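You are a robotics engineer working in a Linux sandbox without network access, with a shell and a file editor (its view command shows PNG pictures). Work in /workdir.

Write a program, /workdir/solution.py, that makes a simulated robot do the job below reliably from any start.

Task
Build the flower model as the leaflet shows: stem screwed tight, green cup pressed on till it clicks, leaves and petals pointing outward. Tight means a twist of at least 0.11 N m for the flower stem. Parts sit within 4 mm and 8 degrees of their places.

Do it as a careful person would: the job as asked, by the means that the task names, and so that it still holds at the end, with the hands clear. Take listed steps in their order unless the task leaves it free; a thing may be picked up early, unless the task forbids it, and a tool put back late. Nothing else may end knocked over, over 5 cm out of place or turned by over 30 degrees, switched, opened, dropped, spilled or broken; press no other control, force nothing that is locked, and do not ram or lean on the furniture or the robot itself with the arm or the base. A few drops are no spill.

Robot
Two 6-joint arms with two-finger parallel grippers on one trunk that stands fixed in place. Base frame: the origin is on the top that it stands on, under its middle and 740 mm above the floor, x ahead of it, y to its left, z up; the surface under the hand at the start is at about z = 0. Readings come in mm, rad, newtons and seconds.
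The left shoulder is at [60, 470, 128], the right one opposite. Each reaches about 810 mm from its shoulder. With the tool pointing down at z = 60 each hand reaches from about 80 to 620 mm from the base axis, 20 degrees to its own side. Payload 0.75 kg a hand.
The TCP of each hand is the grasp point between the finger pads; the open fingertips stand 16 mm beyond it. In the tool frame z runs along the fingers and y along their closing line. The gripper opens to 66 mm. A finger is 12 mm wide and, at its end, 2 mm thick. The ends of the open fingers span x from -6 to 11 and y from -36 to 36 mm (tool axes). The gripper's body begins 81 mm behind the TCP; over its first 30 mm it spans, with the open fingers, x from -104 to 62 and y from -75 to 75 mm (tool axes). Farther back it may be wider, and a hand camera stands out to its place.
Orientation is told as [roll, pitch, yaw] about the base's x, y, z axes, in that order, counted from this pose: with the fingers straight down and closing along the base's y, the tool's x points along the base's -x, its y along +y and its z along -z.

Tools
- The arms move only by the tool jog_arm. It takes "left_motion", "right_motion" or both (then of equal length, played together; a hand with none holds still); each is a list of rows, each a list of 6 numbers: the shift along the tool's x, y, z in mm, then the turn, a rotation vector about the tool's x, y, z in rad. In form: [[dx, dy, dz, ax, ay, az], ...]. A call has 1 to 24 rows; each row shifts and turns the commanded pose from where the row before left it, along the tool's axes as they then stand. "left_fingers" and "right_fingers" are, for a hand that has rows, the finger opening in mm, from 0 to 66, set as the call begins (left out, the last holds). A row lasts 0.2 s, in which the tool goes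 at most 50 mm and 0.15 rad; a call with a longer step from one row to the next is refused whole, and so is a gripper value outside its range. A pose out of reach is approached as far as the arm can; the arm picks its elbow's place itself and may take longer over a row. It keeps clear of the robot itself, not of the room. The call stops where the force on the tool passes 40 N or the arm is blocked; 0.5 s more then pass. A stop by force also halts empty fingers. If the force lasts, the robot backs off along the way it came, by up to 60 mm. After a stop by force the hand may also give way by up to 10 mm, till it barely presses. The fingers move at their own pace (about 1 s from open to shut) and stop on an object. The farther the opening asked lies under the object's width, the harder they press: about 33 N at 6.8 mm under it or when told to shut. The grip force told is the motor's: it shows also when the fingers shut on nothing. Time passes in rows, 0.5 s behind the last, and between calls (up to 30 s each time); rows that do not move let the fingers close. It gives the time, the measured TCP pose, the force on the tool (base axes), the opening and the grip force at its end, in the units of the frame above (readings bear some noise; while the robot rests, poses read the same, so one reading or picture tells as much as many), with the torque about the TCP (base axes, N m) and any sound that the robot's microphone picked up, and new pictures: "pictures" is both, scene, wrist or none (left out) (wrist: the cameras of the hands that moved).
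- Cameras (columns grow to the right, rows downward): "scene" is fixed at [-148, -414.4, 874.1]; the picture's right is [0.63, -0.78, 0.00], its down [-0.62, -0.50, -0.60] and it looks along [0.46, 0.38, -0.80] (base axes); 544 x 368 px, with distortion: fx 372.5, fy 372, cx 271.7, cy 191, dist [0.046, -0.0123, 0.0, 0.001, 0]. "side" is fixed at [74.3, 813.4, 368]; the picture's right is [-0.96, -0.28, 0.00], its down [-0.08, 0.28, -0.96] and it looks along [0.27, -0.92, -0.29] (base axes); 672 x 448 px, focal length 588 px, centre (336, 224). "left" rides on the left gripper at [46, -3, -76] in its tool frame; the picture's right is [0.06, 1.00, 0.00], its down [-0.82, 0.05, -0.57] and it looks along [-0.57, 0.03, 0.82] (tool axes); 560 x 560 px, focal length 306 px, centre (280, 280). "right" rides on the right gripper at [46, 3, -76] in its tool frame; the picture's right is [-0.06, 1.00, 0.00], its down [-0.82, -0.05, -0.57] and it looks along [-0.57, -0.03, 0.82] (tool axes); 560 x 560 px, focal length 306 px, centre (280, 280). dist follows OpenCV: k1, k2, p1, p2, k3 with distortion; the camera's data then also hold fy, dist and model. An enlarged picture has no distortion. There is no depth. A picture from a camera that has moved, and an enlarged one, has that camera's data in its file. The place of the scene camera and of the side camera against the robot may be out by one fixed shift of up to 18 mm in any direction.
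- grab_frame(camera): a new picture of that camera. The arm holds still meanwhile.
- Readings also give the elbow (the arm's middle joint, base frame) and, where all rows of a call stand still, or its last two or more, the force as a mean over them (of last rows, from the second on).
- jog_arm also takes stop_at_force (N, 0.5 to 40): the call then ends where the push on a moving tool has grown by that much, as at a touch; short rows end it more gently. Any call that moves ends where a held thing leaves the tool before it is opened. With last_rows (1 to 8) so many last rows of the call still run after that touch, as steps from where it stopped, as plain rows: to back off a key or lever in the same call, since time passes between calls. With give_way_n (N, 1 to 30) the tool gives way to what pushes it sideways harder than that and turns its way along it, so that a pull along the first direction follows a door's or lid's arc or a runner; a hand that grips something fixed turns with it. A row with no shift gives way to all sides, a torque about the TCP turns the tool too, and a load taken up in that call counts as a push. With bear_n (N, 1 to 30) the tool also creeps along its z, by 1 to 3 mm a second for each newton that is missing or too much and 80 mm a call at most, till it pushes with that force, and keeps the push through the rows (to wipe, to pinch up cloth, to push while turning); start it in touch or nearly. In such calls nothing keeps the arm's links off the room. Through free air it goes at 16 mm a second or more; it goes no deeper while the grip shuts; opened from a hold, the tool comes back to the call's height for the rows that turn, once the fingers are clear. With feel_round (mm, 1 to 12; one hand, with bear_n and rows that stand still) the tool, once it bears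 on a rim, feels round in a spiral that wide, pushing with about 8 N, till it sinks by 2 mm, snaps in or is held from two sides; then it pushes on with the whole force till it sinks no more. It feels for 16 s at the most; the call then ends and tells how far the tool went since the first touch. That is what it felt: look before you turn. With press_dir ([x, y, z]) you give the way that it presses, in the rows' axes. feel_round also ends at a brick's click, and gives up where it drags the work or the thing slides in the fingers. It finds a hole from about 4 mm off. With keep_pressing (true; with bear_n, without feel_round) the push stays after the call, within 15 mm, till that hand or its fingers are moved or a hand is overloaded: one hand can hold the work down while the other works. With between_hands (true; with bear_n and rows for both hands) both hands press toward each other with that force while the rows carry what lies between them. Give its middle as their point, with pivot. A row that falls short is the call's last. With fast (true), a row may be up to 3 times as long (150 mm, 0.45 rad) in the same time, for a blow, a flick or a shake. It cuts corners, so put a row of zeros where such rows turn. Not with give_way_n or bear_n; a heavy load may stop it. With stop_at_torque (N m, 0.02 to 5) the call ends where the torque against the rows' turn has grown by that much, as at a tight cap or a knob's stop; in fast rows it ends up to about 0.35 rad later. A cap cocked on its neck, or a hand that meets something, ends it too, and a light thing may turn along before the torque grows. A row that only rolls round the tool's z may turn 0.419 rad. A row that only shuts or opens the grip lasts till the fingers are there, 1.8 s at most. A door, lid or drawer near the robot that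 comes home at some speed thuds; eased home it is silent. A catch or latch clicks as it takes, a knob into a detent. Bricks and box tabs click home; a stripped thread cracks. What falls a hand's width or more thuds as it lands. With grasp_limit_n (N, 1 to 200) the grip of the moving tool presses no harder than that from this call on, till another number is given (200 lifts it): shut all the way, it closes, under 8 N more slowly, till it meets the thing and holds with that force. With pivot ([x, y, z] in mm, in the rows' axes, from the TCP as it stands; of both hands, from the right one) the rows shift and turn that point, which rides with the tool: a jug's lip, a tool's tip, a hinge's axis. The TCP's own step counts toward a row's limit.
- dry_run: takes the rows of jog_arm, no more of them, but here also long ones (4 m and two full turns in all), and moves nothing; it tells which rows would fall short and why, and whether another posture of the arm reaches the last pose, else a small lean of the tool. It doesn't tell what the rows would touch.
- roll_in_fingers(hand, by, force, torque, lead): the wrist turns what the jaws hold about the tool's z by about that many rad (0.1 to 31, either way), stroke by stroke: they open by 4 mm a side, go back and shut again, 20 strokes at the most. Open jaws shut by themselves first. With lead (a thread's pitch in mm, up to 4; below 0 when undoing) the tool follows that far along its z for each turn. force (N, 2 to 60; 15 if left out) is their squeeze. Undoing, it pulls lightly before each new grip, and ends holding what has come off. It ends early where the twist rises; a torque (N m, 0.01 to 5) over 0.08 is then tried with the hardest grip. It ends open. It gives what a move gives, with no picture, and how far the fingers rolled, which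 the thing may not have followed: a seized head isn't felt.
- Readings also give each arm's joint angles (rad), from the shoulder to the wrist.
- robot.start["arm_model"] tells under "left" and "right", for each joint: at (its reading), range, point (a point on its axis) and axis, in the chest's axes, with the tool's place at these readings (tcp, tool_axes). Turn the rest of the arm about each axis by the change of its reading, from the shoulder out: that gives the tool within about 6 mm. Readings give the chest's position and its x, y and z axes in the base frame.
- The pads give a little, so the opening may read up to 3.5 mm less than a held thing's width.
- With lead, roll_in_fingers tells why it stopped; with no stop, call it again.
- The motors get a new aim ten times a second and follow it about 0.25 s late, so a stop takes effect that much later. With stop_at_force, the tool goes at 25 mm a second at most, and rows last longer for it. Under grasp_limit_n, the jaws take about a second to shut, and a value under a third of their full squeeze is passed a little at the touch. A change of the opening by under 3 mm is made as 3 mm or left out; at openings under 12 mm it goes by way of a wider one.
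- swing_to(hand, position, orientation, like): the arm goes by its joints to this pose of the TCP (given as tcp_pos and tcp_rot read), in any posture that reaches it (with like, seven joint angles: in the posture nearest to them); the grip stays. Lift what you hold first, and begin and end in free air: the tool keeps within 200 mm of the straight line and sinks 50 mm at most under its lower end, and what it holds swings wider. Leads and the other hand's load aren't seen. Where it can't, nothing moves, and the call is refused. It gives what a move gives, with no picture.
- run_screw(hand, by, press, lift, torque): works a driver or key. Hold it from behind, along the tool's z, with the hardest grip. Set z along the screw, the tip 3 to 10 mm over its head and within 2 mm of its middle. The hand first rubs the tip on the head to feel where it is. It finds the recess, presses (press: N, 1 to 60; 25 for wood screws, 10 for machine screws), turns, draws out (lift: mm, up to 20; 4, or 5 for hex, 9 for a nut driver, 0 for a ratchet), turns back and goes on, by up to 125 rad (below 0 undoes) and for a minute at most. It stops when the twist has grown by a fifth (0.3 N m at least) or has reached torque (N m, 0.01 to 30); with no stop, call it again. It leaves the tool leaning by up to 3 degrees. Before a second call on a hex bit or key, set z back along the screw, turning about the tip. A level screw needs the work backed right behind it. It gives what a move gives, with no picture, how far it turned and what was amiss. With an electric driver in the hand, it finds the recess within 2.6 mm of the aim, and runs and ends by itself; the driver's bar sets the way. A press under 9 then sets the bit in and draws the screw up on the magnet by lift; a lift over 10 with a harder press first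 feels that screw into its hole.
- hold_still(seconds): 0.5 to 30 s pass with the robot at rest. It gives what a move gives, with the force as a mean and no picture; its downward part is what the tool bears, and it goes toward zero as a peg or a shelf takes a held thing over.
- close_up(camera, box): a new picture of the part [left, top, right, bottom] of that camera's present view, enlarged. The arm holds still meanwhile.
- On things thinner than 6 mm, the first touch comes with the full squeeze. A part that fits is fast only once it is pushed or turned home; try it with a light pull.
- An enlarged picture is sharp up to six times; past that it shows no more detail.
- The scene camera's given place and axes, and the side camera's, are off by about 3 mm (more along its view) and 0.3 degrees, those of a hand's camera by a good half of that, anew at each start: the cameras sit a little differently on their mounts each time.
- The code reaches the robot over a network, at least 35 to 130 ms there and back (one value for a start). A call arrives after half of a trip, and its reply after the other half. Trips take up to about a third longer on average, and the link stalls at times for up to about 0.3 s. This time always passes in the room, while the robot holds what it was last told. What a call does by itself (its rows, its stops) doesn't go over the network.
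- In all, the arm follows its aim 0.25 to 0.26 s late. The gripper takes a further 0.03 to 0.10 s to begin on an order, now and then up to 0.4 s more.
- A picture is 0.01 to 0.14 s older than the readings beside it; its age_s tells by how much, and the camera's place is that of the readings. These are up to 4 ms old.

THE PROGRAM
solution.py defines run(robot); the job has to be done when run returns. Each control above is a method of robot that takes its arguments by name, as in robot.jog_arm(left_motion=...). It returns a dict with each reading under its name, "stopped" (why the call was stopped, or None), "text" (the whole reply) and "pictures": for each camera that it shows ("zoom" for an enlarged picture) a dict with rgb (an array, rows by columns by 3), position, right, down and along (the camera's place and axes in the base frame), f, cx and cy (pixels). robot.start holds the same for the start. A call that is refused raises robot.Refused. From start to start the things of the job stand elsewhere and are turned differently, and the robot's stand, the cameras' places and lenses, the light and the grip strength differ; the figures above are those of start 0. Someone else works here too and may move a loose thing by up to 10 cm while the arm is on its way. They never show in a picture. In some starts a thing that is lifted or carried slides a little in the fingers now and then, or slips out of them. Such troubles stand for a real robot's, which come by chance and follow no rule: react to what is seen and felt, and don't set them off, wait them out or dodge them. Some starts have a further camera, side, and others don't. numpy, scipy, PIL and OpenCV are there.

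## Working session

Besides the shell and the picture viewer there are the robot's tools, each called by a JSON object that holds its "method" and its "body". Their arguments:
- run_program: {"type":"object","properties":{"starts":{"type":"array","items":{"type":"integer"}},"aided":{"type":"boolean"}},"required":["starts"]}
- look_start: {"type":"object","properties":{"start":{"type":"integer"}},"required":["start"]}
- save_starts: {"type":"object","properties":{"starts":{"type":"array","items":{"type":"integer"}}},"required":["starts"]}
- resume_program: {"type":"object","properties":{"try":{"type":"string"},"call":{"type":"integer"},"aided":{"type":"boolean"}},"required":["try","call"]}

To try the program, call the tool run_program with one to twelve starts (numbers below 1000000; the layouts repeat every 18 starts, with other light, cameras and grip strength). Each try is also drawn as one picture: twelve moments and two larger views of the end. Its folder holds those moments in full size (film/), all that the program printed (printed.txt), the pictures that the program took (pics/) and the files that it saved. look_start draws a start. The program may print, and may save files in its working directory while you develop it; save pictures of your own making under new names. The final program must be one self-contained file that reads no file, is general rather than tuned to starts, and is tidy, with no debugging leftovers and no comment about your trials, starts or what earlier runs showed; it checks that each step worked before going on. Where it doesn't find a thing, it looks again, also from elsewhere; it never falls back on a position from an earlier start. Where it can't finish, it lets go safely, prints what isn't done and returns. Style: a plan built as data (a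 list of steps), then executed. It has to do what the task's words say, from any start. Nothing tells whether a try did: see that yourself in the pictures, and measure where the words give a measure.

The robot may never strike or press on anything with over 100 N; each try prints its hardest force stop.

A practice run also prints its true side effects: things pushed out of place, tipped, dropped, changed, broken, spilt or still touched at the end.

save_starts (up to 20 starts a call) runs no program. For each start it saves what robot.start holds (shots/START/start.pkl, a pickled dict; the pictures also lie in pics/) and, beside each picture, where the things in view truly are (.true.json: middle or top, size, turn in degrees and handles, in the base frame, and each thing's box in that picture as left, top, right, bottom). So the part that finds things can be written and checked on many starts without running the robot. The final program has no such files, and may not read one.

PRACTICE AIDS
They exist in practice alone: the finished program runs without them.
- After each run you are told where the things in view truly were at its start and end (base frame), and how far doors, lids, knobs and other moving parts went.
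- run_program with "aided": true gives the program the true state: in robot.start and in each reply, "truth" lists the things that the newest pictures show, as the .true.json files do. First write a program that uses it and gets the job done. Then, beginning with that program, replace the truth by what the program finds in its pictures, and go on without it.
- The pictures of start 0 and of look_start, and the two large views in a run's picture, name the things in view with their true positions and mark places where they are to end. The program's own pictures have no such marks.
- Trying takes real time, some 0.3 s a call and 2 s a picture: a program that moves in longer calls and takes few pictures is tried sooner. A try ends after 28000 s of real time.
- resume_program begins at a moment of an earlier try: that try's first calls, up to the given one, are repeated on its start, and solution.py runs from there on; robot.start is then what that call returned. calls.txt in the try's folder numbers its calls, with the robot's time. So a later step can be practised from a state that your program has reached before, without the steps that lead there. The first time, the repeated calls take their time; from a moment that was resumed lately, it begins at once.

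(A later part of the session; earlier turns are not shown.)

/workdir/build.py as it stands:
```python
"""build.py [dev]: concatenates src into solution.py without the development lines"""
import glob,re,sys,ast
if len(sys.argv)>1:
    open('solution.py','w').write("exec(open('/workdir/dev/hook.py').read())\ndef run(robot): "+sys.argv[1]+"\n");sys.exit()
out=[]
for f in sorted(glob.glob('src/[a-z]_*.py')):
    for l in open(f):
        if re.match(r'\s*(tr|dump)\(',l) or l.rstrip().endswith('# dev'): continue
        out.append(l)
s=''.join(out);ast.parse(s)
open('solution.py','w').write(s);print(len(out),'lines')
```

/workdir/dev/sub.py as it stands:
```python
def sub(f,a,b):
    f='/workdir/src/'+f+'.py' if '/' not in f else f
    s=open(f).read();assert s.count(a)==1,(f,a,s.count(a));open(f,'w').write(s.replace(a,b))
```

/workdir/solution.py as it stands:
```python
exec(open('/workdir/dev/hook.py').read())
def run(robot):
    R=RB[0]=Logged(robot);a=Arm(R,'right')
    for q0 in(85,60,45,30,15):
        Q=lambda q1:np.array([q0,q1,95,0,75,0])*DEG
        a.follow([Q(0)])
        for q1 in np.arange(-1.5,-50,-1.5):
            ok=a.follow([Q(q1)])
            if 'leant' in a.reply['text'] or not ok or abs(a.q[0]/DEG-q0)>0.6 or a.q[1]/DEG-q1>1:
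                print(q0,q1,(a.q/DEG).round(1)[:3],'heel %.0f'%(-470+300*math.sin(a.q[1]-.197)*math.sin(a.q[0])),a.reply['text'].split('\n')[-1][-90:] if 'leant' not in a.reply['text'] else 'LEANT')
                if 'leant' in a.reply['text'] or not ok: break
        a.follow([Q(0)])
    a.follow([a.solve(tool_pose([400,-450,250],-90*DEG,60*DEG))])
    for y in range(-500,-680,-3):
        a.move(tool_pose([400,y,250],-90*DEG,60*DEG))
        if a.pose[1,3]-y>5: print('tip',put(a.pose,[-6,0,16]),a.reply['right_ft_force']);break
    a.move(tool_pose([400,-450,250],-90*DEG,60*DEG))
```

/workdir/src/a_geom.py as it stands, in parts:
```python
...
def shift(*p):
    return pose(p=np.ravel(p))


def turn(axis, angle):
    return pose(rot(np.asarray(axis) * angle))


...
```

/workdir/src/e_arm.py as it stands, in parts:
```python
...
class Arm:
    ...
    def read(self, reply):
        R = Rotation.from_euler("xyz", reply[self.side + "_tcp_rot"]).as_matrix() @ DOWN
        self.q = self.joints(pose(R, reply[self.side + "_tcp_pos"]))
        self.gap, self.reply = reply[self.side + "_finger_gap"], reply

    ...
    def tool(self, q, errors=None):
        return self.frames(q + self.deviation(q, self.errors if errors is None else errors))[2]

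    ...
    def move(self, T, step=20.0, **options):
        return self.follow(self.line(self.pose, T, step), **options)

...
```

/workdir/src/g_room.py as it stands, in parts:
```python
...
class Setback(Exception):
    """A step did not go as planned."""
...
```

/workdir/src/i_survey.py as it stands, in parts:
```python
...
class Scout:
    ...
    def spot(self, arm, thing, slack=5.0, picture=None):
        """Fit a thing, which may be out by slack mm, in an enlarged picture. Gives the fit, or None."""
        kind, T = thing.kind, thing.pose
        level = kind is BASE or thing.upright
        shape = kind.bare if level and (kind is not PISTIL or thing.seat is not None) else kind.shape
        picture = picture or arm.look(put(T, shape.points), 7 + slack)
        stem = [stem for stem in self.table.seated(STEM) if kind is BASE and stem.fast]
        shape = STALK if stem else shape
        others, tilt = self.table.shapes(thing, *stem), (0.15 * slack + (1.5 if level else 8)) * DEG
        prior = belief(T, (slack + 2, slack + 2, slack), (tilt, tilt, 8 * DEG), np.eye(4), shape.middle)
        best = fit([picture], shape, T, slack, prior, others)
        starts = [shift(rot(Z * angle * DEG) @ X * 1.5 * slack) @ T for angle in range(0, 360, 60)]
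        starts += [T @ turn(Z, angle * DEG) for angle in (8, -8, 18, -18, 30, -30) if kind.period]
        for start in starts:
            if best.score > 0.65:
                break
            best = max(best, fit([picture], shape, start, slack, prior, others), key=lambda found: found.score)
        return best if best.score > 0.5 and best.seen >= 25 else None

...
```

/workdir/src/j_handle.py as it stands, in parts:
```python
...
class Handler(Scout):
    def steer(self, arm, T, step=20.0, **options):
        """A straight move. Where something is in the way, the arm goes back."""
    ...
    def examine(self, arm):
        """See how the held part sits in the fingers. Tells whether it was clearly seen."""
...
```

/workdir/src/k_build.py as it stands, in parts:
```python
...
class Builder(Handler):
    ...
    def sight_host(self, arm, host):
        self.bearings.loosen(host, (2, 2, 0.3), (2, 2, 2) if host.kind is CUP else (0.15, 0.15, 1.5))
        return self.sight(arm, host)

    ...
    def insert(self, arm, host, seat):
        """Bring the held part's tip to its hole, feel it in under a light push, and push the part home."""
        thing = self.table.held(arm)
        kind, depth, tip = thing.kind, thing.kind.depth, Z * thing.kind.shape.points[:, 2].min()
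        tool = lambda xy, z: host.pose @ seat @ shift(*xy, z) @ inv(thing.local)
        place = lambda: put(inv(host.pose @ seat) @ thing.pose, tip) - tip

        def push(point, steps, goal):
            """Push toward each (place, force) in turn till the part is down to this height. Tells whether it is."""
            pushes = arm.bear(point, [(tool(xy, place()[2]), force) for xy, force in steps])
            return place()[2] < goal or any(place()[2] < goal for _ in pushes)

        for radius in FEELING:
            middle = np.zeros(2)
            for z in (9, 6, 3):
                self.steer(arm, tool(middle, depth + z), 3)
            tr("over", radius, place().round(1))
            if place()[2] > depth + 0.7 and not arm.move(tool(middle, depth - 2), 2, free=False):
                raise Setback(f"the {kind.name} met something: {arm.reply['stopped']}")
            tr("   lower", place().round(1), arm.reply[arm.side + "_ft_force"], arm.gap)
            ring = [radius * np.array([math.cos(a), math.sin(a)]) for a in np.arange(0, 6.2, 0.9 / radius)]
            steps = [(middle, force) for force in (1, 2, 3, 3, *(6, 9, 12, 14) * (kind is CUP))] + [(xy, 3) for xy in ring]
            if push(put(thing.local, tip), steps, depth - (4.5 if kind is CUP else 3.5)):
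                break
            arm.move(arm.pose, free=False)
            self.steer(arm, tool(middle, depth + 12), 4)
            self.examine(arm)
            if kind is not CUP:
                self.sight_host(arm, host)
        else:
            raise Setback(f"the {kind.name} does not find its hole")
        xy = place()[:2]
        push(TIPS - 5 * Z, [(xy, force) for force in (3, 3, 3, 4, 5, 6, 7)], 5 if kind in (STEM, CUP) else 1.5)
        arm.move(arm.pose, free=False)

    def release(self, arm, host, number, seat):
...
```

```bash
cd /workdir && cat > /tmp/e.py <<'E'
exec(open('dev/sub.py').read())
sub('k_build','''            if push(put(thing.local, tip), steps, depth - (4.5 if kind is CUP else 3.5)):
                break
            arm.move(arm.pose, free=False)
            self.steer(arm, tool(middle, depth + 12), 4)
            self.examine(arm)
            if kind is not CUP:
                self.sight_host(arm, host)
        else:
            raise Setback(f"the {kind.name} does not find its hole")
        xy = place()[:2]
        push(TIPS - 5 * Z, [(xy, force) for force in (3, 3, 3, 4, 5, 6, 7)], 5 if kind in (STEM, CUP) else 1.5)
        arm.move(arm.pose, free=False)
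''','''            entered = push(put(thing.local, tip), steps, depth - (4.5 if kind is CUP else 3.5))
            if entered:
                push(TIPS - 5 * Z, [(place()[:2], force) for force in (3, 3, 3, 4, 5, 6, 7)], down)
            height = place()[2]
            tr("   height", entered, round(height, 1))
            arm.move(arm.pose, free=False)
            if entered and height < down + 4:
                return
            self.steer(arm, shift(0, 0, depth + 12 - place()[2]) @ arm.pose, 4)
            self.examine(arm)
            if kind is not CUP:
                self.sight_host(arm, host)
        raise Setback(f"the {kind.name} does not find its hole")
''')
sub('k_build','''        place = lambda: put(inv(host.pose @ seat) @ thing.pose, tip) - tip
''','''        place = lambda: put(inv(host.pose @ seat) @ thing.pose, tip) - tip
        down = {STEM: 5, CUP: 6}.get(kind, 1.5)
''')
sub('i_survey','''        starts += [T @ turn(Z, angle * DEG) for angle in (8, -8, 18, -18, 30, -30) if kind.period]
''','''        starts += [T @ turn(Z, angle * DEG) for angle in (8, -8, 18, -18, 30, -30) if kind.period]
        starts += [T @ shift(0, 0, z) for z in (6, 12) if thing.seat is not None and not thing.fast]
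''')
E
python3 /tmp/e.py && sed -n 1,242p src/d_vision.py | sed -n '120,242p'; cat src/f_find.py
```

```text
    edges = edges[points[edges, 2].min(1) > 10]
    ends = picture.project(points)[edges]
    keep = np.all((ends.max(1) > 0) & (ends.min(1) < picture.size), axis=1)
    edges, ends = edges[keep], ends[keep]
    length = np.linalg.norm(ends[:, 1] - ends[:, 0], axis=1) + 1e-9
    if length.sum() < 20:
        return None
    total = np.cumsum(length)
    spacing = max(total[-1] / (2 * count), 2.0)
    at = np.arange(spacing / 2, total[-1], spacing)
    k = np.searchsorted(total, at)
    edges, share = edges[k], (1 - (total[k] - at) / length[k])[:, None]
    along = (ends[k, 1] - ends[k, 0]) / length[k, None]
    normals = np.c_[-along[:, 1], along[:, 0]]
    spots = points[edges[:, 0]] * (1 - share) + points[edges[:, 1]] * share
    uv = picture.project(spots)
    own = picture.triangles(shape, T)
    depth, paint = surface_at(np.vstack([uv - normals, uv + normals]), own)
    inner, outer = np.split(paint, 2)
    keep = (picture.inside(uv, 4) & (depth[len(uv):] > spots[:, 2] * (1 - 3 / picture.f) - 1.5)
            & (inner != outer) & (inner != PAINT["air"]) & (inner != PAINT["blank"]))
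    if screen:
        margin = 0.012 * picture.f
        probes = np.vstack([uv, uv + margin * normals, uv - margin * normals])
        keep &= surface_at(probes, screen)[0].reshape(3, -1).min(0) > spots[:, 2] - 1.0
    if keep.sum() < 6:
        return None
    spots = shape.points[edges[:, 0]] * (1 - share) + shape.points[edges[:, 1]] * share
    return Outline(*(column[keep] for column in (edges, share, spots, uv, normals, inner, outer)))


def find_edges(picture, line, reach):
    """For each outline point: how far along its normal the matching edge lies, and how well it matches."""
    stride = 1 if reach <= 12 else 2 if reach <= 26 else 4
    half = int(reach / stride) + 4
    offsets = np.arange(-half, half + 1) * float(stride)
    uv = line.uv[:, None] + offsets[:, None] * line.normals[:, None]
    side = line.normals[:, None, ::-1] * [1.2 * stride, -1.2 * stride]
    rgb = sum(picture.sample(uv + k * side, 0.7 * stride) for k in (-1, 0, 1)) / 3
    inner, outer = (rgb[:, :-6] + rgb[:, 1:-5]) / 2, (rgb[:, 5:-1] + rgb[:, 6:]) / 2
    slope = np.linalg.norm(rgb[:, 4:-2] - rgb[:, 2:-4], axis=2)
    light_in, light_out = inner.mean(2) + 10, outer.mean(2) + 10
    contrast = 2 * np.linalg.norm(inner - outer, axis=2) / (light_in + light_out)
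    p_in, p_out = line.inner[:, None], line.outer[:, None]
    c_in, c_out = hue_chroma(inner), hue_chroma(outer)
    brighter = np.log(light_in / light_out)
    order = np.nan_to_num(np.sign(PAINT_TABLE[p_in, 4] - PAINT_TABLE[p_out, 4]))
    grey = PAINT_TABLE[p_in, 1] > 180
    alike = np.abs(PAINT_TABLE[p_in, 0] - PAINT_TABLE[p_out, 0]) < 45
    unknown = np.isnan(PAINT_TABLE[p_out, 4])
    beyond = np.where(unknown, 1 - 0.7 * likeness(*c_out, p_in), likeness(*c_out, p_out))
    order = np.where(unknown, np.where(grey, np.sign(PAINT_TABLE[p_in, 4] - 4), 0),
                     np.where(grey | alike | (p_out == PAINT["hole"]), order, 0))
    match = (likeness(*c_in, p_in) * beyond * contrast / (contrast + 0.25) * ramp(contrast, 0.05, 0.12)
             * np.where(order == 0, 1, ramp(order * brighter, -0.02, 0.1)))
    before, here, after = slope[:, :-2], slope[:, 1:-1], slope[:, 2:]
    offsets, match = offsets[4:-4], match[:, 1:-1] * (here >= before) * (here > after)
    match *= picture.inside(uv[:, 4:-4], 2)
    best = np.argmax(match * (1 - 0.6 * (offsets / (reach + stride)) ** 2) ** 2, axis=1)
    row = np.arange(len(best))
    before, here, after = before[row, best], here[row, best], after[row, best]
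    fine = 0.5 * (before - after) / np.minimum(before - 2 * here + after, -1e-6)
    return offsets[best] + stride * np.clip(fine, -1, 1), match[row, best]


def edge_rows(picture, T, points, normals):
    """Pixels of shape points, and how they move along the normals with a small step of the pose."""
    local = inv(picture.eye) @ T
    spots = put(local, points)
    depth = spots[:, 2:]
    pull = picture.f / depth * np.c_[normals, -np.sum(normals * spots[:, :2], 1) / depth[:, 0]] @ local[:3, :3]
    return picture.project(spots), np.c_[pull, np.cross(points, pull)]


# score: the share of the visible outline that lies on a matching edge; seen: its number of points
Fit = namedtuple("Fit", "pose score seen information")


def belief(T, shifts, turns, frame=None, about=(0, 0, 0)):
    """Information matrix for steps of T: spreads along and about a frame's axes at a point of the shape."""
    R = (T if frame is None else frame)[:3, :3].T @ T[:3, :3]
    lever = np.cross(np.eye(3), np.asarray(about, float)).T
    A = np.block([[R, R @ lever], [np.zeros((3, 3)), R]])
    A /= np.r_[np.broadcast_to(shifts, 3), np.broadcast_to(turns, 3)][:, None]
    return A.T @ A


def fit(pictures, shape, T, reach=6.0, prior=None, others=(), count=160, finest=0.0, expected=None):
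    """Refine pose T, which may be out by reach mm. prior says how firmly the expected pose is believed."""
    expected = T if expected is None else expected
    prior = belief(T, 40, 0.6, about=shape.middle) if prior is None else prior
    screens = [joined([p.triangles(*o) for o in around]) if around else None
               for p in pictures for around in [p.screens + list(others)]]
    result, last_rounds = Fit(T, 0.0, 0, prior), 2
    while last_rounds:
        found, least = [], True
        for picture, screen in zip(pictures, screens):
            line = outline(picture, shape, T, screen, count)
            if line is None:
                continue
            scale = picture.f / np.median(put(inv(picture.eye) @ T, line.points)[:, 2])
            floor = max(3.0, 0.7 * scale, finest * scale)
            least &= reach * scale <= floor
            span = min(max(reach * scale, floor), 70)
            offset, match = find_edges(picture, line, span)
            found.append((picture, line, line.uv + offset[:, None] * line.normals, match, span, floor))
        if not found:
            return Fit(T, 0.0, 0, prior)
        for tight in (0.6, 0.4, 0.3):
            H, g, good, seen = prior.copy(), prior @ gap_between(T, expected), 0.0, 0
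            for picture, line, target, match, span, floor in found:
                uv, J = edge_rows(picture, T, line.points, line.normals)
                miss = np.sum((target - uv) * line.normals, axis=1)
                weight = ramp(match, 0.05, 0.45) / (1 + (miss / (tight * span)) ** 2) ** 2
                weight *= min(1.0, 40 / len(miss)) / (0.2 * span) ** 2
                H, g = H + J.T @ (J * weight[:, None]), g + J.T @ (weight * miss)
                good += np.sum(ramp(match, 0.05, 0.2) * ramp(np.abs(miss), 0.8 * floor, 0.4 * floor))
                seen += len(miss)
            T = T @ step_of(np.linalg.solve(H, g))
        result = Fit(T, good / seen, seen, H)
        reach *= 0.62
        last_rounds -= least
    return result


# ----------------------------------------------------------------------------
# Finding things: blobs of a paint are matched with silhouettes, and the best matches are fitted.
# ----------------------------------------------------------------------------
def resting_poses(kind, floor):
    """Poses over the origin, each with a flag that tells whether the thing stands upright in it."""
    for roll, pitch, height in kind.rests:
        upright = roll == 0 and pitch < 10
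        period = kind.period if upright else 360
        for yaw in np.arange(0, period or 1, 15 if period != 72 else 9):
            T = turn(Z, yaw * DEG) @ turn(Y, pitch * DEG) @ turn(X, roll * DEG)
            yield shift(0, 0, floor + height - put(T, kind.shape.points)[:, 2].min()) @ T, upright


def matches(picture, evidence, centre, area, kind, floor):
    """Poses in which the kind's patch would explain the blob at centre, with a score for each."""
    depth = put(inv(picture.eye), picture.on_level(centre, floor + 25))[2]
    zoom = min(30 / kind.patch.radius, 1.5) * depth / picture.f
    side, border = 80, 25
    corner = centre - (side / 2 + border) / zoom
    crop = cv2.warpAffine(evidence, np.c_[np.eye(2) * zoom, (0.5 - corner) * zoom - 0.5], (side + 2 * border,) * 2,
                          borderValue=0.5)
    found = []
    for T, upright in resting_poses(kind, floor):
        middle = put(T, kind.patch.middle)
        start = picture.on_level(centre, middle[2])
        inside = filled((picture.triangles(kind.patch, shift(start - middle) @ T)[0] - centre) * zoom + side / 2,
                        (side, side))
        if not 0.3 < area * zoom ** 2 / (inside.sum() + 1) < 15:
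            continue
        ring = grown(inside, 4) & ~grown(inside, 1)
        template = (inside / max(inside.sum(), 1) - 0.6 * ring / max(ring.sum(), 1)).astype(np.float32)
        _, score, _, place = cv2.minMaxLoc(cv2.matchTemplate(crop, template, cv2.TM_CCORR))
        spot = picture.on_level(centre + (np.array(place) - border) / zoom, middle[2])
        found.append((score + 0.03 * upright, kind, shift(spot - middle) @ T, upright))
    return found


def identify(picture, candidates, others, sure):
    """The best fit among these matches, as a kind and a fit."""
    best, tried = None, []
    candidates = sorted(candidates, key=lambda match: -match[0])
    for score, kind, T, upright in candidates:
        if score < max(0.42, candidates[0][0] - 0.22) or len(tried) == 14 or best and best[1].score > 0.85:
            break
        if any(kind is other and norm(gap_between(T, U)[3:]) < 20 * DEG for other, U in tried):
            continue
        tried.append((kind, T))
        tilt = math.hypot(0.03 if upright else 0.25, 0 if sure else 0.05)
        prior = belief(T, (12, 12, 5 if sure else 15), (tilt, tilt, 0.3), np.eye(4), kind.patch.middle)
        found = fit([picture], kind.bare if upright and kind is not PISTIL else kind.shape, T, 7, prior, others, 100)
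        if found.seen >= 25 and (best is None or found.score > best[1].score):
            best = kind, found
    return best if best and best[1].score > 0.5 else None


def discover(picture, kinds, known, floors, sure=True):
    """Things of these kinds in the picture, apart from the known (shape, pose) pairs.
    floors gives the heights at which a thing at a pixel may lie. sure: the camera's place is well known."""
    known, found = list(known), []
    for paint in dict.fromkeys(kind.paint for kind in kinds):
        painted, given_up = picture.mask(paint), np.zeros(picture.rgb.shape[:2], bool)
        painted = ~grown(~grown(painted, picture.f / 300), picture.f / 300)
        fresh = True
        while fresh:
            fresh = False
            hidden = grown(picture.cover(picture.screens + known), picture.f / 100)
            evidence = np.where(hidden, 0.5, painted).astype(np.float32)
            count, labels, stats, centres = cv2.connectedComponentsWithStats((painted & ~hidden & ~given_up).astype(np.uint8))
            for k in 1 + np.argsort(-stats[1:, cv2.CC_STAT_AREA]):
                area, centre = stats[k, cv2.CC_STAT_AREA], centres[k] + 0.5
                place = picture.on_level(centre, 30)
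                far = put(inv(picture.eye), place)[2]
                if not (-120 < place[0] < 680 and abs(place[1]) < 680 and norm(place - picture.eye[:3, 3]) < 640
                        and area * (far / picture.f) ** 2 > 60):
                    continue
                attempts = (identify(picture, [match for kind in kinds if kind.paint == paint
                                               for match in matches(picture, evidence, centre, area, kind, floor)],
                                     known, sure) for floor in floors(centre))
                best = max(filter(None, attempts), key=lambda attempt: attempt[1].score, default=None)
                if best:
                    found.append(best)
                    known.append((best[0].shape, best[1].pose))
                    fresh = len(found) < 20
                    break
                given_up |= labels == k
    return found
```

```bash
cd /workdir && cat src/g_room.py
```

```text
# ----------------------------------------------------------------------------
# The table: what stands where, and how much room it leaves the hands.
# ----------------------------------------------------------------------------
class Setback(Exception):
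    """A step did not go as planned."""


class Thing:
    """Its pose is counted from its host's (a hand or another thing), if it has one.
    fast: screwed or clicked home. tries: the tool's poses in which taking or seating it has failed.
    width: its width where it is gripped."""

    def __init__(self, kind, T):
        self.kind, self.local = kind, T
        self.host, self.seat, self.fast, self.tries, self.width = None, None, False, [], 0.0

    @property
    def pose(self):
        return self.host.pose @ self.local if self.host else self.local

    @pose.setter
    def pose(self, T):
        self.local = inv(self.host.pose) @ T if self.host else T

    @property
    def middle(self):
        return put(self.pose, self.kind.shape.middle)

    @property
    def upright(self):
        return self.pose[2, 2] > math.cos(9 * DEG)

    def attach(self, host):
        T, self.host = self.pose, host
        self.pose = T


@lru_cache(None)
def hand_hull(gap):
    """Corners, planes and the index of each convex piece's first plane."""
    pieces = list(finger_shape(gap).points.reshape(4, 10, 3)[::2, :8])
    for back, front, half, far, near in ((-30, 26, min(gap / 2 + 42, 75), -82, -60), (-24, 24, 75, -112, -81),
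                                         (20, 64, 22, -125, -74), (-109, 30, 42, -160, -100),
                                         (-42, 42, 42, -230, -111)):
        pieces.append(np.array([[x, y, z] for x in (back, front) for y in (-half, half) for z in (far, near)]))
    planes = [np.unique(ConvexHull(piece).equations.round(4), axis=0) for piece in pieces]
    return np.vstack(pieces), np.vstack(planes), np.cumsum([0] + [len(p) for p in planes[:-1]])


# A view is counted from the left shoulder and mirrored for the right: bearing, distance, height, camera's way, lean.
HOME = (5, 300, 330, -90, -5)


def view_pose(arm, view):
    bearing, distance, height, way, lean = view
    side = np.sign(arm.shoulder[1])
    place = arm.shoulder * [1, 1, 0] + rot(Z * side * bearing * DEG) @ X * distance + Z * height
    return tool_pose(place, side * (bearing + way) * DEG, lean * DEG)


def fixtures(arms):
    """Points on the camera's pole and on the arms' feet."""
    posts = [lathe([(50, 0), (50, 50), (30, 90), (40, 400)], "blank")]
    posts += [moved(shift(*arm.shoulder[:2], 0), lathe([(105, 0), (105, 15), (75, 25), (75, 175)], "blank"))
              for arm in arms]
    return Shape(*posts).cloud(15.0)


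def foot_room(arm, T):
    """About how much nearer to the arm's foot the robot lets the hand come."""
    spots = put(T, [[-6, 0, -44], [-95, 0, -99], [-4, 0, -102]]) - arm.shoulder * [1, 1, 0]
    out, up = np.hypot(spots[:, 0], spots[:, 1]) - 130, spots[:, 2] - 68
    return np.min(np.hypot(np.maximum(out, 0), np.maximum(up, 0)) - [32, 15, 64])


class Table:
    """edge: the y of its right edge, behind which a wall stands. It is no nearer than the arm's foot allows."""

    def __init__(self, arms):
        self.arms, self.things, self.fixtures = arms, [], fixtures(arms)
        self.edge = arms[1].shoulder[1] - 75

    def find_edge(self, pictures):
        """The edge is where the wood ends."""
        x, y = np.meshgrid(np.arange(180, 520, 8.0), np.arange(self.edge, -800, -4))
        votes = np.zeros(x.shape)
        for picture in pictures:
            points = np.stack([x, y, 0 * x], -1)
            uv = picture.pixels(points)
            shown = picture.inside(uv, 1) & (put(inv(picture.eye), points)[..., 2] < 650)
            column, row = uv[shown].astype(int).T
            votes[shown] += (picture.mask("wood")[row, column] - 0.4) * ~picture.cover(picture.screens)[row, column]
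        self.edge = y[np.argmax(np.cumsum(votes.sum(1))), 0]

    def wall_room(self, arm, T, corners):
        """How far the hand and the elbow keep from the wall."""
        if arm is self.arms[0]:
            return math.inf
        waist, lift = arm.joints(T)[:2]
        elbow = arm.shoulder[1] + min(305 * math.sin(lift - back) * math.sin(waist) for back in (0, 0.2))
        return min(elbow - 72 * abs(math.cos(waist)) - 10, corners[:, 1].min() - 3) - (self.edge - 38)

    def all(self, *kinds):
        return [thing for thing in self.things if thing.kind in kinds]

    def one(self, kind):
        return next(iter(self.all(kind)), None)

    def loose(self, *kinds):
        return [thing for thing in self.all(*kinds) if thing.seat is None and thing.host not in self.arms]

    def seated(self, *kinds):
        return [thing for thing in self.all(*kinds) if thing.seat is not None]

    def held(self, arm):
        return next((thing for thing in self.things if thing.host is arm), None)

    def shapes(self, *without):
        return [(thing.kind.shape, thing.pose) for thing in self.things
                if thing not in without and thing.kind not in (TRAY, BOARD)]

    def floor(self, points):
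        """The height of the tray or the table under these points."""
        tray = self.one(TRAY)
        if tray is None:
            return TRAY_TOP / 2
        return TRAY_TOP * np.all(np.abs(put(inv(tray.pose), points)[..., :2]) < TRAY_HALF + 8, axis=-1)

    def floors(self, picture, pixel):
        """The heights at which a thing at this pixel may lie: on the tray or table, on the base or on the cup."""
        tops = [thing.pose[:3, 3] for thing in self.all(BASE, CUP)]
        return [self.floor(picture.on_level(pixel, 30))] + [
            top[2] for top in tops if norm(picture.on_level(pixel, top[2] + 10) - top) < 90]


class Room:
    """The room that one arm has among all things but some, while the other is at home.
    Where those seem to lie under the floor, the floor is taken to be that much lower."""

    def __init__(self, table, arm, *without):
        self.table, self.arm = table, arm
        other = table.arms[1 - table.arms.index(arm)]
        self.points = np.vstack([put(thing.pose, thing.kind.cloud) for thing in table.things
                                 if thing not in without and thing.host is not arm]
                                + [table.fixtures, put(view_pose(other, HOME), hand_hull(66)[0])])
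        self.tree = cKDTree(self.points)
        feet = [min(put(thing.pose, thing.kind.shape.points), key=lambda point: point[2]) for thing in without]
        self.sunk = max([0.0] + [table.floor(foot) - foot[2] for foot in feet])

    def hand(self, T, gap):
        corners, planes, firsts = hand_hull(round(gap))
        corners = put(T, corners)
        least = min(np.min(corners[:, 2] - self.table.floor(corners)) + self.sunk, foot_room(self.arm, T),
                    self.table.wall_room(self.arm, T, corners))
        near = self.points[self.tree.query_ball_point(put(T, [-15, 0, -105]), 175)]
        if len(near):
            heights = planes[:, :3] @ put(inv(T), near).T + planes[:, 3:]
            least = min(least, np.maximum.reduceat(heights, firsts).min())
        return least

    def part(self, kind, T):
        points = put(T, kind.cloud[::2])
        return min(self.tree.query(points, distance_upper_bound=40)[0].min() - 1.5,
                   np.min(points[:, 2] - self.table.floor(points)))

    def whole(self, q, gap):
        """The clearance of the forearm, the hand and what it holds."""
        elbow, wrist, _ = self.arm.frames(q)
        forearm = self.tree.query(np.linspace((elbow + wrist) / 2, wrist, 6), distance_upper_bound=90)[0].min() - 40
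        T, held = self.arm.tool(q), self.table.held(self.arm)
        return min(forearm, self.hand(T, gap), self.part(held.kind, T @ held.local) if held else 99)

    def way_out(self, q, gap):
        """Small steps from these readings into the open, upward where that will do, and the clearance there."""
        arm, T, best = self.arm, self.arm.tool(q), ([q], self.whole(q, gap))
        queue, met = [(0.0, (0, 0, 0), *best)], set()
        while queue and best[1] < OPEN and len(met) < 250:
            _, cell, path, clear = heapq.heappop(queue)
            best = (path, clear) if clear > min(best[1] + 1, OPEN) else best
            for way in WAYS_OUT if clear < OPEN else ():
                goal = tuple(np.add(cell, way))
                q = arm.solve(shift(goal) @ T)
                if goal in met or arm.room(q) < min(0.02, arm.room(path[-1])):
                    continue
                met.add(goal)
                there = self.whole(q, gap)
                if there > min(clear, 8) - 0.3:
                    heapq.heappush(queue, (0.3 * len(path) - there - 0.2 * goal[2], goal, path + [q], there))
                if there > clear + 6.5:
                    break
        return best

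    def route(self, goal, gap, spare):
        """A clear path of readings to a goal that has spare mm of room: straight, over the top, or else round about."""
        arm, there = self.arm, self.whole(goal, gap)
        if there < spare:
            raise Setback("there is no room for the hand")
        if self.clear([arm.q, goal], gap, max(min(OPEN, self.whole(arm.q, gap), there) - 1.5, 2)):
            return [goal]
        (leave, first), (enter, last) = self.way_out(arm.q, gap), self.way_out(goal, gap)
        least = max(min(OPEN, first, last) - 3, 3)
        for height in (0, 110, 160, 210, 260, 310):
            rise, fall = (np.clip(arm.line(T, shift(0, 0, max(0, height - T[2, 3])) @ T, 40), LOWEST + 0.03, HIGHEST - 0.03)
                          for T in (arm.tool(leave[-1]), arm.tool(enter[-1])))
            across = [*rise, *fall[::-1]] if height else []
            if self.clear([leave[-1], *across, enter[-1]], gap, least):
                return leave[1:] + across + enter[::-1]
        for share in (1, 0.5, 0.2):
            across = self.roam(leave[-1], enter[-1], gap, least * share)
            if across is not None:
                return leave[1:] + across + enter[::-1]
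        raise Setback("there is no clear way for the arm")

    def reach(self, start, goal, gap, least):
        """How far the joints can go from start toward goal with least mm of room."""
        steps = np.linspace(start, goal, int(np.abs((goal - start) * SWEEPS).sum() / 20) + 2)
        return next((last for last, q in zip(steps, steps[1:]) if self.whole(q, gap) < least), goal)

    def clear(self, path, gap, least):
        return all(self.reach(last, q, gap, least) is q for last, q in zip(path, path[1:]))

    def roam(self, start, goal, gap, least):
        """Two trees of paths grow toward the same random readings till they meet. Gives the way between, or None."""
        chance, trees = np.random.default_rng(0), ([[start]], [[goal]])
        for k in range(250):
            target = start + chance.uniform() * (goal - start) + chance.normal(size=6) * ROAMING * (1 + k / 80)
            target = np.clip(target, LOWEST + 0.03, HIGHEST - 0.03)
            for tree in trees:
                path = min(tree, key=lambda each: norm((each[-1] - target) * SWEEPS))
                tree.append(path + [self.reach(path[-1], target, gap, least)])
            if all(tree[-1][-1] is target for tree in trees):
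                path = trees[0][-1] + trees[1][-1][-2::-1]
                for n in range(len(path) - 2, 0, -1):
                    if self.clear([path[n - 1], path[n + 1]], gap, least):
                        del path[n]
                return path[1:-1]
        return None

    def stance(self, options, slack=0.1, least=-2.0):
        """The cheapest of (cost, tool pose, way out, finger gap, ...) options, with its full cost.
        The joints keep slack rad from their limits. Grazing a thing, down to least mm, is the last resort."""
        rated, best = [], (math.inf, None)
        for option in options:
            cost, T, out = option[:3]
            cost += strain(self.arm, T, slack)
            if cost < math.inf:
                rated.append((cost + strain(self.arm, shift(out) @ T, slack - 0.06), option))
        for cost, option in sorted(rated, key=lambda pair: pair[0]):
            if cost >= best[0]:
                break
            _, T, out, gap = option[:4]
            for share in (0, 0.5, 1):
                clear = self.hand(shift(out * share) @ T, gap) if cost < best[0] else -99
                cost += math.inf if clear < least else (max(0, 9 + 6 * share - clear) / 7) ** 2 + 4 * max(0, 2 - clear)
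            if cost < best[0]:
                best = cost, option
        return best


def strain(arm, T, least):
    """What it costs to bring the joints so near their limits."""
    q = arm.solve(T)
    slack = arm.room(q)
    return math.inf if slack < least else (max(0, 0.35 - slack) / 0.25) ** 2 + 0.05 * q[3] ** 2 + 0.01 * q[5] ** 2


OPEN = 24.0
SWEEPS = np.array([500, 400, 300, 150, 200, 100])
WAYS_OUT = [(x, y, z) for z in (8, 0) for x in (0, 6, -6) for y in (0, 6, -6) if x or y or z]
ROAMING = np.array([0.15, 0.15, 0.15, 0.06, 0.1, 0.15])
```

```bash
cd /workdir && python3 build.py && python3 -m pyflakes solution.py 2>/dev/null | head; python3 build.py "whole(robot,8)"
```

```text
2076 lines
```

{"method": "run_program", "body": {"starts": [24,26,29,30,31,32,33,34]}}

```text
start 24: the program ran to its end; ended at 989 s after 736 calls; force stops 1, the hardest at 40 N; side effects: none; picture: runs/064_start24/film.png
truly, at the start (base frame, mm): flower model base middle [224.0, 14.0, 26.0], turned 87.0 degrees; model petal middle [20.0, 270.0, 4.0], turned -89.0 degrees; model petal middle [228.0, 347.0, 13.0], turned -110.0 degrees; model petal middle [378.0, 303.0, 35.0], turned -90.0 degrees; model petal middle [249.0, 183.0, 35.0], turned -90.0 degrees; model petal middle [339.0, 183.0, 35.0], turned -90.0 degrees; model leaf middle [409.0, -322.0, 41.0], turned -90.0 degrees; model leaf middle [344.0, -322.0, 41.0], turned -90.0 degrees; model stamen middle [202.0, -176.0, 44.0], turned -90.0 degrees; model stamen middle [202.0, -218.0, 44.0], turned -90.0 degrees; model stamen middle [202.0, -260.0, 44.0], turned -90.0 degrees; model stamen middle [202.0, -302.0, 44.0], turned -90.0 degrees; model stamen middle [202.0, -344.0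, 44.0], turned -90.0 degrees; model pistil middle [146.0, -268.0, 47.0], turned 33.0 degrees; flower stem middle [254.0, -211.0, 67.0], turned -90.0 degrees; sepal cup middle [348.0, -176.0, 34.0], turned -90.0 degrees
truly, at the end (base frame, mm): flower model base middle [223.0, 14.0, 26.0], turned 87.0 degrees; model petal middle [297.0, -43.0, 183.0], turned -38.0 degrees; model petal middle [192.0, -73.0, 184.0], turned -110.0 degrees; model petal middle [132.0, 18.0, 185.0], turned 178.0 degrees; model petal middle [301.0, 65.0, 184.0], turned 34.0 degrees; model petal middle [198.0, 102.0, 185.0], turned 106.0 degrees; model leaf middle [257.0, 93.0, 50.0], turned 67.0 degrees; model leaf middle [248.0, -68.0, 50.0], turned -73.0 degrees; model stamen middle [197.0, 35.0, 195.0], turned -121.0 degrees; model stamen middle [236.0, 45.0, 194.0], turned -77.0 degrees; model stamen middle [258.0, 12.0, 194.0], turned -52.0 degrees; model stamen middle [196.0, -5.0, 194.0], turned -145.0 degrees; model stamen middle [233.0, -19.0, 194.0], turned -104.0 degrees; model pistil middle [224.0, 13.0, 213.0], turned 100.0 degrees; flower stem middle [223.0, 14.0, 91.0], turned -76.0 degrees; sepal cup middle [217.0, 10.0, 163.0], turned -56.0 degrees
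The flower is built.

start 26: the program ran to its end; ended at 1474 s after 1095 calls; force stops 0; side effects: none; picture: runs/064_start26/film.png
truly, at the start (base frame, mm): flower model base middle [338.0, 14.0, 26.0], turned -179.0 degrees; model petal middle [244.0, 300.0, 35.0], turned -90.0 degrees; model petal middle [199.0, 155.0, 8.0], turned -4.0 degrees; model petal middle [493.0, 365.0, 4.0], turned 142.0 degrees; model petal middle [284.0, 180.0, 35.0], turned -90.0 degrees; model petal middle [374.0, 180.0, 35.0], turned -90.0 degrees; model leaf middle [444.0, -324.0, 41.0], turned -90.0 degrees; model leaf middle [379.0, -324.0, 41.0], turned -90.0 degrees; model stamen middle [237.0, -179.0, 44.0], turned -90.0 degrees; model stamen middle [237.0, -221.0, 44.0], turned -90.0 degrees; model stamen middle [237.0, -263.0, 44.0], turned -90.0 degrees; model stamen middle [237.0, -305.0, 44.0], turned -90.0 degrees; model stamen middle [237.0, -347.0, 44.0], turned -90.0 degrees; model pistil middle [199.0, -183.0, 47.0], turned 52.0 degrees; flower stem middle [289.0, -214.0, 67.0], turned -90.0 degrees; sepal cup middle [384.0, -179.0, 34.0], turned -90.0 degrees
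truly, at the end (base frame, mm): flower model base middle [338.0, 14.0, 26.0], turned -179.0 degrees; model petal middle [247.0, 5.0, 186.0], turned -174.0 degrees; model petal middle [319.0, -77.0, 184.0], turned -102.0 degrees; model petal middle [419.0, -33.0, 183.0], turned -30.0 degrees; model petal middle [302.0, 98.0, 186.0], turned 114.0 degrees; model petal middle [408.0, 74.0, 184.0], turned 42.0 degrees; model leaf middle [257.0, 41.0, 50.0], turned 161.0 degrees; model leaf middle [418.0, 44.0, 50.0], turned 21.0 degrees; model stamen middle [346.0, 46.0, 195.0], turned -105.0 degrees; model stamen middle [373.0, 17.0, 194.0], turned 58.0 degrees; model stamen middle [314.0, -9.0, 195.0], turned -94.0 degrees; model stamen middle [352.0, -18.0, 194.0], turned -51.0 degrees; model stamen middle [310.0, 30.0, 195.0], turned -179.0 degrees; model pistil middle [339.0, 13.0, 214.0], turned 75.0 degrees; flower stem middle [338.0, 14.0, 91.0], turned -91.0 degrees; sepal cup middle [333.0, 9.0, 163.0], turned -48.0 degrees
put in petal 3: the petal sits wrongly in the fingers
put in petal 4: the petal does not find its hole
put in petal 4: the petal does not find its hole
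The flower is built.

start 29: the program ran to its end; ended at 1252 s after 974 calls; force stops 0; side effects: none; picture: runs/064_start29/film.png
truly, at the start (base frame, mm): flower model base middle [258.0, 7.0, 26.0], turned 142.0 degrees; model petal middle [213.0, 323.0, 10.0], turned -83.0 degrees; model petal middle [320.0, 287.0, 35.0], turned -89.0 degrees; model petal middle [440.0, 357.0, 8.0], turned -52.0 degrees; model petal middle [277.0, 166.0, 35.0], turned -89.0 degrees; model petal middle [367.0, 168.0, 35.0], turned -89.0 degrees; model leaf middle [446.0, -335.0, 41.0], turned -89.0 degrees; model leaf middle [381.0, -336.0, 41.0], turned -89.0 degrees; model stamen middle [237.0, -193.0, 44.0], turned -89.0 degrees; model stamen middle [238.0, -235.0, 44.0], turned -89.0 degrees; model stamen middle [238.0, -277.0, 44.0], turned -89.0 degrees; model stamen middle [239.0, -319.0, 44.0], turned -89.0 degrees; model stamen middle [240.0, -361.0, 44.0], turned -89.0 degrees; model pistil middle [185.0, -251.0, 47.0], turned 131.0 degrees; flower stem middle [289.0, -228.0, 67.0], turned -89.0 degrees; sepal cup middle [383.0, -191.0, 34.0], turned -89.0 degrees
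truly, at the end (base frame, mm): flower model base middle [258.0, 7.0, 26.0], turned 142.0 degrees; model petal middle [184.0, -44.0, 189.0], turned -145.0 degrees; model petal middle [352.0, 8.0, 182.0], turned -1.0 degrees; model petal middle [287.0, -79.0, 188.0], turned -73.0 degrees; model petal middle [288.0, 96.0, 180.0], turned 71.0 degrees; model petal middle [186.0, 64.0, 184.0], turned 144.0 degrees; model leaf middle [340.0, -20.0, 50.0], turned -18.0 degrees; model leaf middle [214.0, 80.0, 50.0], turned 122.0 degrees; model stamen middle [287.0, -11.0, 195.0], turned -50.0 degrees; model stamen middle [250.0, 42.0, 193.0], turned -1.0 degrees; model stamen middle [288.0, 29.0, 193.0], turned -130.0 degrees; model stamen middle [249.0, -23.0, 197.0], turned -49.0 degrees; model stamen middle [226.0, 9.0, 196.0], turned -88.0 degrees; model pistil middle [260.0, 10.0, 214.0], turned 156.0 degrees; flower stem middle [258.0, 7.0, 91.0], turned -66.0 degrees; sepal cup middle [251.0, 8.0, 163.0], turned -91.0 degrees
put in petal 5: the petal does not find its hole
put in petal 5: the petal does not find its hole
The flower is built.

start 30: the program ran to its end; ended at 961 s after 716 calls; force stops 0; side effects: none; picture: runs/064_start30/film.png
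truly, at the start (base frame, mm): flower model base middle [205.0, 15.0, 26.0], turned -87.0 degrees; model petal middle [210.0, 334.0, 35.0], turned -90.0 degrees; model petal middle [295.0, 334.0, 35.0], turned -90.0 degrees; model petal middle [448.0, 409.0, 4.0], turned 122.0 degrees; model petal middle [250.0, 214.0, 35.0], turned -90.0 degrees; model petal middle [340.0, 214.0, 35.0], turned -90.0 degrees; model leaf middle [410.0, -290.0, 41.0], turned -90.0 degrees; model leaf middle [345.0, -290.0, 41.0], turned -90.0 degrees; model stamen middle [203.0, -145.0, 44.0], turned -90.0 degrees; model stamen middle [203.0, -187.0, 44.0], turned -90.0 degrees; model stamen middle [203.0, -229.0, 44.0], turned -90.0 degrees; model stamen middle [203.0, -271.0, 44.0], turned -90.0 degrees; model stamen middle [203.0, -313.0, 44.0], turned -90.0 degrees; model pistil middle [221.0, -446.0, 11.0], turned 5.0 degrees; flower stem middle [255.0, -180.0, 67.0], turned -90.0 degrees; sepal cup middle [350.0, -145.0, 34.0], turned -90.0 degrees
truly, at the end (base frame, mm): flower model base middle [205.0, 15.0, 26.0], turned -88.0 degrees; model petal middle [297.0, 18.0, 184.0], turned 2.0 degrees; model petal middle [129.0, 67.0, 184.0], turned 146.0 degrees; model petal middle [236.0, -72.0, 184.0], turned -70.0 degrees; model petal middle [132.0, -42.0, 184.0], turned -142.0 degrees; model petal middle [230.0, 103.0, 184.0], turned 74.0 degrees; model leaf middle [180.0, -67.0, 50.0], turned -108.0 degrees; model leaf middle [172.0, 94.0, 50.0], turned 112.0 degrees; model stamen middle [196.0, -18.0, 194.0], turned -61.0 degrees; model stamen middle [194.0, 47.0, 194.0], turned 5.0 degrees; model stamen middle [231.0, 36.0, 194.0], turned -127.0 degrees; model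 stamen middle [233.0, -4.0, 194.0], turned -32.0 degrees; model stamen middle [171.0, 14.0, 194.0], turned -163.0 degrees; model pistil middle [205.0, 15.0, 213.0], turned -81.0 degrees; flower stem middle [205.0, 15.0, 91.0], turned -74.0 degrees; sepal cup middle [198.0, 15.0, 163.0], turned -88.0 degrees
The flower is built.

start 31: the program ran to its end; ended at 1055 s after 751 calls; force stops 0; side effects: flower stamen1 is still touched; picture: runs/064_start31/film.png
truly, at the start (base frame, mm): flower model base middle [269.0, 67.0, 26.0], turned -57.0 degrees; model petal middle [128.0, 280.0, 4.0], turned -149.0 degrees; model petal middle [274.0, 429.0, 15.0], turned -137.0 degrees; model petal middle [489.0, 372.0, 8.0], turned 178.0 degrees; model petal middle [291.0, 245.0, 35.0], turned -89.0 degrees; model petal middle [381.0, 247.0, 35.0], turned -89.0 degrees; model leaf middle [459.0, -257.0, 41.0], turned -89.0 degrees; model leaf middle [394.0, -258.0, 41.0], turned -89.0 degrees; model stamen middle [249.0, -114.0, 44.0], turned -89.0 degrees; model stamen middle [250.0, -156.0, 44.0], turned -89.0 degrees; model stamen middle [251.0, -198.0, 44.0], turned -89.0 degrees; model stamen middle [251.0, -240.0, 44.0], turned -89.0 degrees; model stamen middle [252.0, -282.0, 44.0], turned -89.0 degrees; model pistil middle [196.0, -65.0, 47.0], turned -143.0 degrees; flower stem middle [302.0, -149.0, 67.0], turned -89.0 degrees; sepal cup middle [396.0, -112.0, 34.0], turned -89.0 degrees
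truly, at the end (base frame, mm): flower model base middle [269.0, 65.0, 26.0], turned -57.0 degrees; model petal middle [343.0, 12.0, 186.0], turned -38.0 degrees; model petal middle [239.0, -19.0, 191.0], turned -109.0 degrees; model petal middle [178.0, 71.0, 187.0], turned 179.0 degrees; model petal middle [244.0, 156.0, 180.0], turned 107.0 degrees; model petal middle [346.0, 120.0, 179.0], turned 34.0 degrees; model leaf middle [287.0, -18.0, 50.0], turned -77.0 degrees; model leaf middle [201.0, 117.0, 50.0], turned 143.0 degrees; model stamen middle [359.0, -510.0, 297.0], turned -98.0 degrees; model stamen middle [250.0, -157.0, 44.0], turned -89.0 degrees; model stamen middle [251.0, -199.0, 44.0], turned -89.0 degrees; model stamen middle [251.0, -241.0, 44.0], turned -89.0 degrees; model stamen middle [252.0, -283.0, 44.0], turned -89.0 degrees; model pistil middle [233.0, 23.0, 184.0], turned 164.0 degrees; flower stem middle [269.0, 65.0, 91.0], turned -77.0 degrees; sepal cup middle [263.0, 63.0, 164.0], turned -55.0 degrees
put in stamen 1: the stamen does not find its hole
put in stamen 1: there is no place to lay the stamen
put in stamen 1: there is no place to lay the stamen
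put in stamen 1: there is no place to lay the stamen
put in stamen 1: there is no place to lay the stamen
put in stamen 1: there is no place to lay the stamen
put in stamen 1: there is no place to lay the stamen
put in stamen 1: there is no place to lay the stamen
take the hands clear: there is no place to lay the stamen
take the hands clear: there is no place to lay the stamen
take the hands clear: there is no place to lay the stamen
take the hands clear: there is no place to lay the stamen
take the hands clear: there is no place to lay the stamen
take the hands clear: there is no place to lay the stamen
take the hands clear: there is no place to lay the stamen
take the hands clear: there is no place to lay the stamen
Not done: put in stamen 1; put in stamen 2; put in stamen 3; put in stamen 4; put in stamen 5; check the flower; take the hands clear

start 32: the program ran to its end; ended at 1188 s after 889 calls; force stops 0; side effects: none; picture: runs/064_start32/film.png
truly, at the start (base frame, mm): flower model base middle [354.0, 7.0, 26.0], turned -90.0 degrees; model petal middle [128.0, 319.0, 4.0], turned -95.0 degrees; model petal middle [345.0, 284.0, 35.0], turned -90.0 degrees; model petal middle [508.0, 347.0, 8.0], turned -155.0 degrees; model petal middle [300.0, 164.0, 35.0], turned -90.0 degrees; model petal middle [390.0, 164.0, 35.0], turned -90.0 degrees; model leaf middle [460.0, -340.0, 41.0], turned -90.0 degrees; model leaf middle [395.0, -340.0, 41.0], turned -90.0 degrees; model stamen middle [253.0, -195.0, 44.0], turned -90.0 degrees; model stamen middle [253.0, -237.0, 44.0], turned -90.0 degrees; model stamen middle [253.0, -279.0, 44.0], turned -90.0 degrees; model stamen middle [253.0, -321.0, 44.0], turned -90.0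 degrees; model stamen middle [253.0, -363.0, 44.0], turned -90.0 degrees; model pistil middle [328.0, -386.0, 47.0], turned -83.0 degrees; flower stem middle [305.0, -230.0, 67.0], turned -90.0 degrees; sepal cup middle [400.0, -195.0, 34.0], turned -90.0 degrees
truly, at the end (base frame, mm): flower model base middle [353.0, 8.0, 26.0], turned -90.0 degrees; model petal middle [383.0, 95.0, 185.0], turned 71.0 degrees; model petal middle [279.0, -47.0, 184.0], turned -145.0 degrees; model petal middle [382.0, -81.0, 183.0], turned -73.0 degrees; model petal middle [446.0, 7.0, 184.0], turned 0.0 degrees; model petal middle [280.0, 62.0, 186.0], turned 143.0 degrees; model leaf middle [325.0, -73.0, 50.0], turned -110.0 degrees; model leaf middle [324.0, 88.0, 50.0], turned 110.0 degrees; model stamen middle [344.0, 39.0, 195.0], turned -87.0 degrees; model stamen middle [343.0, -25.0, 194.0], turned -93.0 degrees; model stamen middle [381.0, -13.0, 194.0], turned -65.0 degrees; model stamen middle [381.0, 27.0, 194.0], turned -105.0 degrees; model stamen middle [320.0, 7.0, 195.0], turned -78.0 degrees; model pistil middle [354.0, 7.0, 213.0], turned -88.0 degrees; flower stem middle [353.0, 8.0, 91.0], turned -78.0 degrees; sepal cup middle [346.0, 8.0, 163.0], turned -91.0 degrees
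The flower is built.

start 33: the program ran to its end; ended at 1030 s after 775 calls; force stops 0; side effects: none; picture: runs/064_start33/film.png
truly, at the start (base frame, mm): flower model base middle [350.0, -17.0, 26.0], turned -12.0 degrees; model petal middle [199.0, 316.0, 15.0], turned 4.0 degrees; model petal middle [330.0, 283.0, 35.0], turned -89.0 degrees; model petal middle [497.0, 357.0, 4.0], turned -72.0 degrees; model petal middle [286.0, 163.0, 35.0], turned -89.0 degrees; model petal middle [376.0, 164.0, 35.0], turned -89.0 degrees; model leaf middle [501.0, -376.0, 3.0], turned -108.0 degrees; model leaf middle [329.0, -402.0, 7.0], turned 116.0 degrees; model stamen middle [245.0, -197.0, 44.0], turned -89.0 degrees; model stamen middle [245.0, -239.0, 44.0], turned -89.0 degrees; model stamen middle [246.0, -281.0, 44.0], turned -89.0 degrees; model stamen middle [247.0, -323.0, 44.0], turned -89.0 degrees; model stamen middle [247.0, -365.0, 44.0], turned -89.0 degrees; model pistil middle [211.0, -376.0, 47.0], turned 107.0 degrees; flower stem middle [297.0, -231.0, 67.0], turned -89.0 degrees; sepal cup middle [391.0, -195.0, 34.0], turned -89.0 degrees
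truly, at the end (base frame, mm): flower model base middle [350.0, -18.0, 26.0], turned -12.0 degrees; model petal middle [270.0, 30.0, 183.0], turned 149.0 degrees; model petal middle [370.0, 72.0, 186.0], turned 77.0 degrees; model petal middle [385.0, -103.0, 184.0], turned -67.0 degrees; model petal middle [279.0, -78.0, 182.0], turned -139.0 degrees; model petal middle [441.0, -11.0, 186.0], turned 5.0 degrees; model leaf middle [423.0, -63.0, 50.0], turned -32.0 degrees; model leaf middle [265.0, -30.0, 50.0], turned -172.0 degrees; model stamen middle [341.0, -51.0, 194.0], turned -28.0 degrees; model stamen middle [378.0, -36.0, 195.0], turned -1.0 degrees; model stamen middle [375.0, 4.0, 195.0], turned -125.0 degrees; model stamen middle [315.0, -21.0, 194.0], turned -114.0 degrees; model stamen middle [336.0, 13.0, 194.0], turned -36.0 degrees; model pistil middle [348.0, -19.0, 213.0], turned -156.0 degrees; flower stem middle [350.0, -18.0, 91.0], turned -12.0 degrees; sepal cup middle [342.0, -18.0, 163.0], turned -85.0 degrees
put in petal 5: the petal is not where it was
The flower is built.

start 34: the program ran to its end; ended at 1222 s after 1006 calls; force stops 0; side effects: none; picture: runs/064_start34/film.png
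truly, at the start (base frame, mm): flower model base middle [256.0, 46.0, 26.0], turned 87.0 degrees; model petal middle [258.0, 398.0, 14.0], turned -45.0 degrees; model petal middle [345.0, 334.0, 35.0], turned -90.0 degrees; model petal middle [430.0, 334.0, 35.0], turned -90.0 degrees; model petal middle [300.0, 214.0, 35.0], turned -90.0 degrees; model petal middle [390.0, 214.0, 35.0], turned -90.0 degrees; model leaf middle [460.0, -290.0, 41.0], turned -90.0 degrees; model leaf middle [395.0, -290.0, 41.0], turned -90.0 degrees; model stamen middle [253.0, -145.0, 44.0], turned -90.0 degrees; model stamen middle [253.0, -187.0, 44.0], turned -90.0 degrees; model stamen middle [253.0, -229.0, 44.0], turned -90.0 degrees; model stamen middle [253.0, -271.0, 44.0], turned -90.0 degrees; model stamen middle [253.0, -313.0, 44.0], turned -90.0 degrees; model pistil middle [196.0, -188.0, 47.0], turned 141.0 degrees; flower stem middle [305.0, -180.0, 67.0], turned -90.0 degrees; sepal cup middle [400.0, -145.0, 34.0], turned -90.0 degrees
truly, at the end (base frame, mm): flower model base middle [257.0, 45.0, 26.0], turned 87.0 degrees; model petal middle [316.0, -25.0, 187.0], turned -49.0 degrees; model petal middle [341.0, 80.0, 186.0], turned 22.0 degrees; model petal middle [207.0, -34.0, 184.0], turned -121.0 degrees; model petal middle [249.0, 137.0, 184.0], turned 94.0 degrees; model petal middle [166.0, 67.0, 182.0], turned 167.0 degrees; model leaf middle [281.0, -38.0, 50.0], turned -73.0 degrees; model leaf middle [291.0, 123.0, 50.0], turned 67.0 degrees; model stamen middle [289.0, 37.0, 195.0], turned -133.0 degrees; model stamen middle [225.0, 32.0, 194.0], turned -94.0 degrees; model stamen middle [258.0, 11.0, 195.0], turned -56.0 degrees; model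 stamen middle [234.0, 71.0, 194.0], turned -143.0 degrees; model stamen middle [273.0, 74.0, 195.0], turned -87.0 degrees; model pistil middle [255.0, 46.0, 213.0], turned -166.0 degrees; flower stem middle [257.0, 45.0, 91.0], turned -90.0 degrees; sepal cup middle [250.0, 42.0, 163.0], turned -67.0 degrees
put in petal 5: the petal does not find its hole
put in petal 5: the petal does not find its hole
The flower is built.
```

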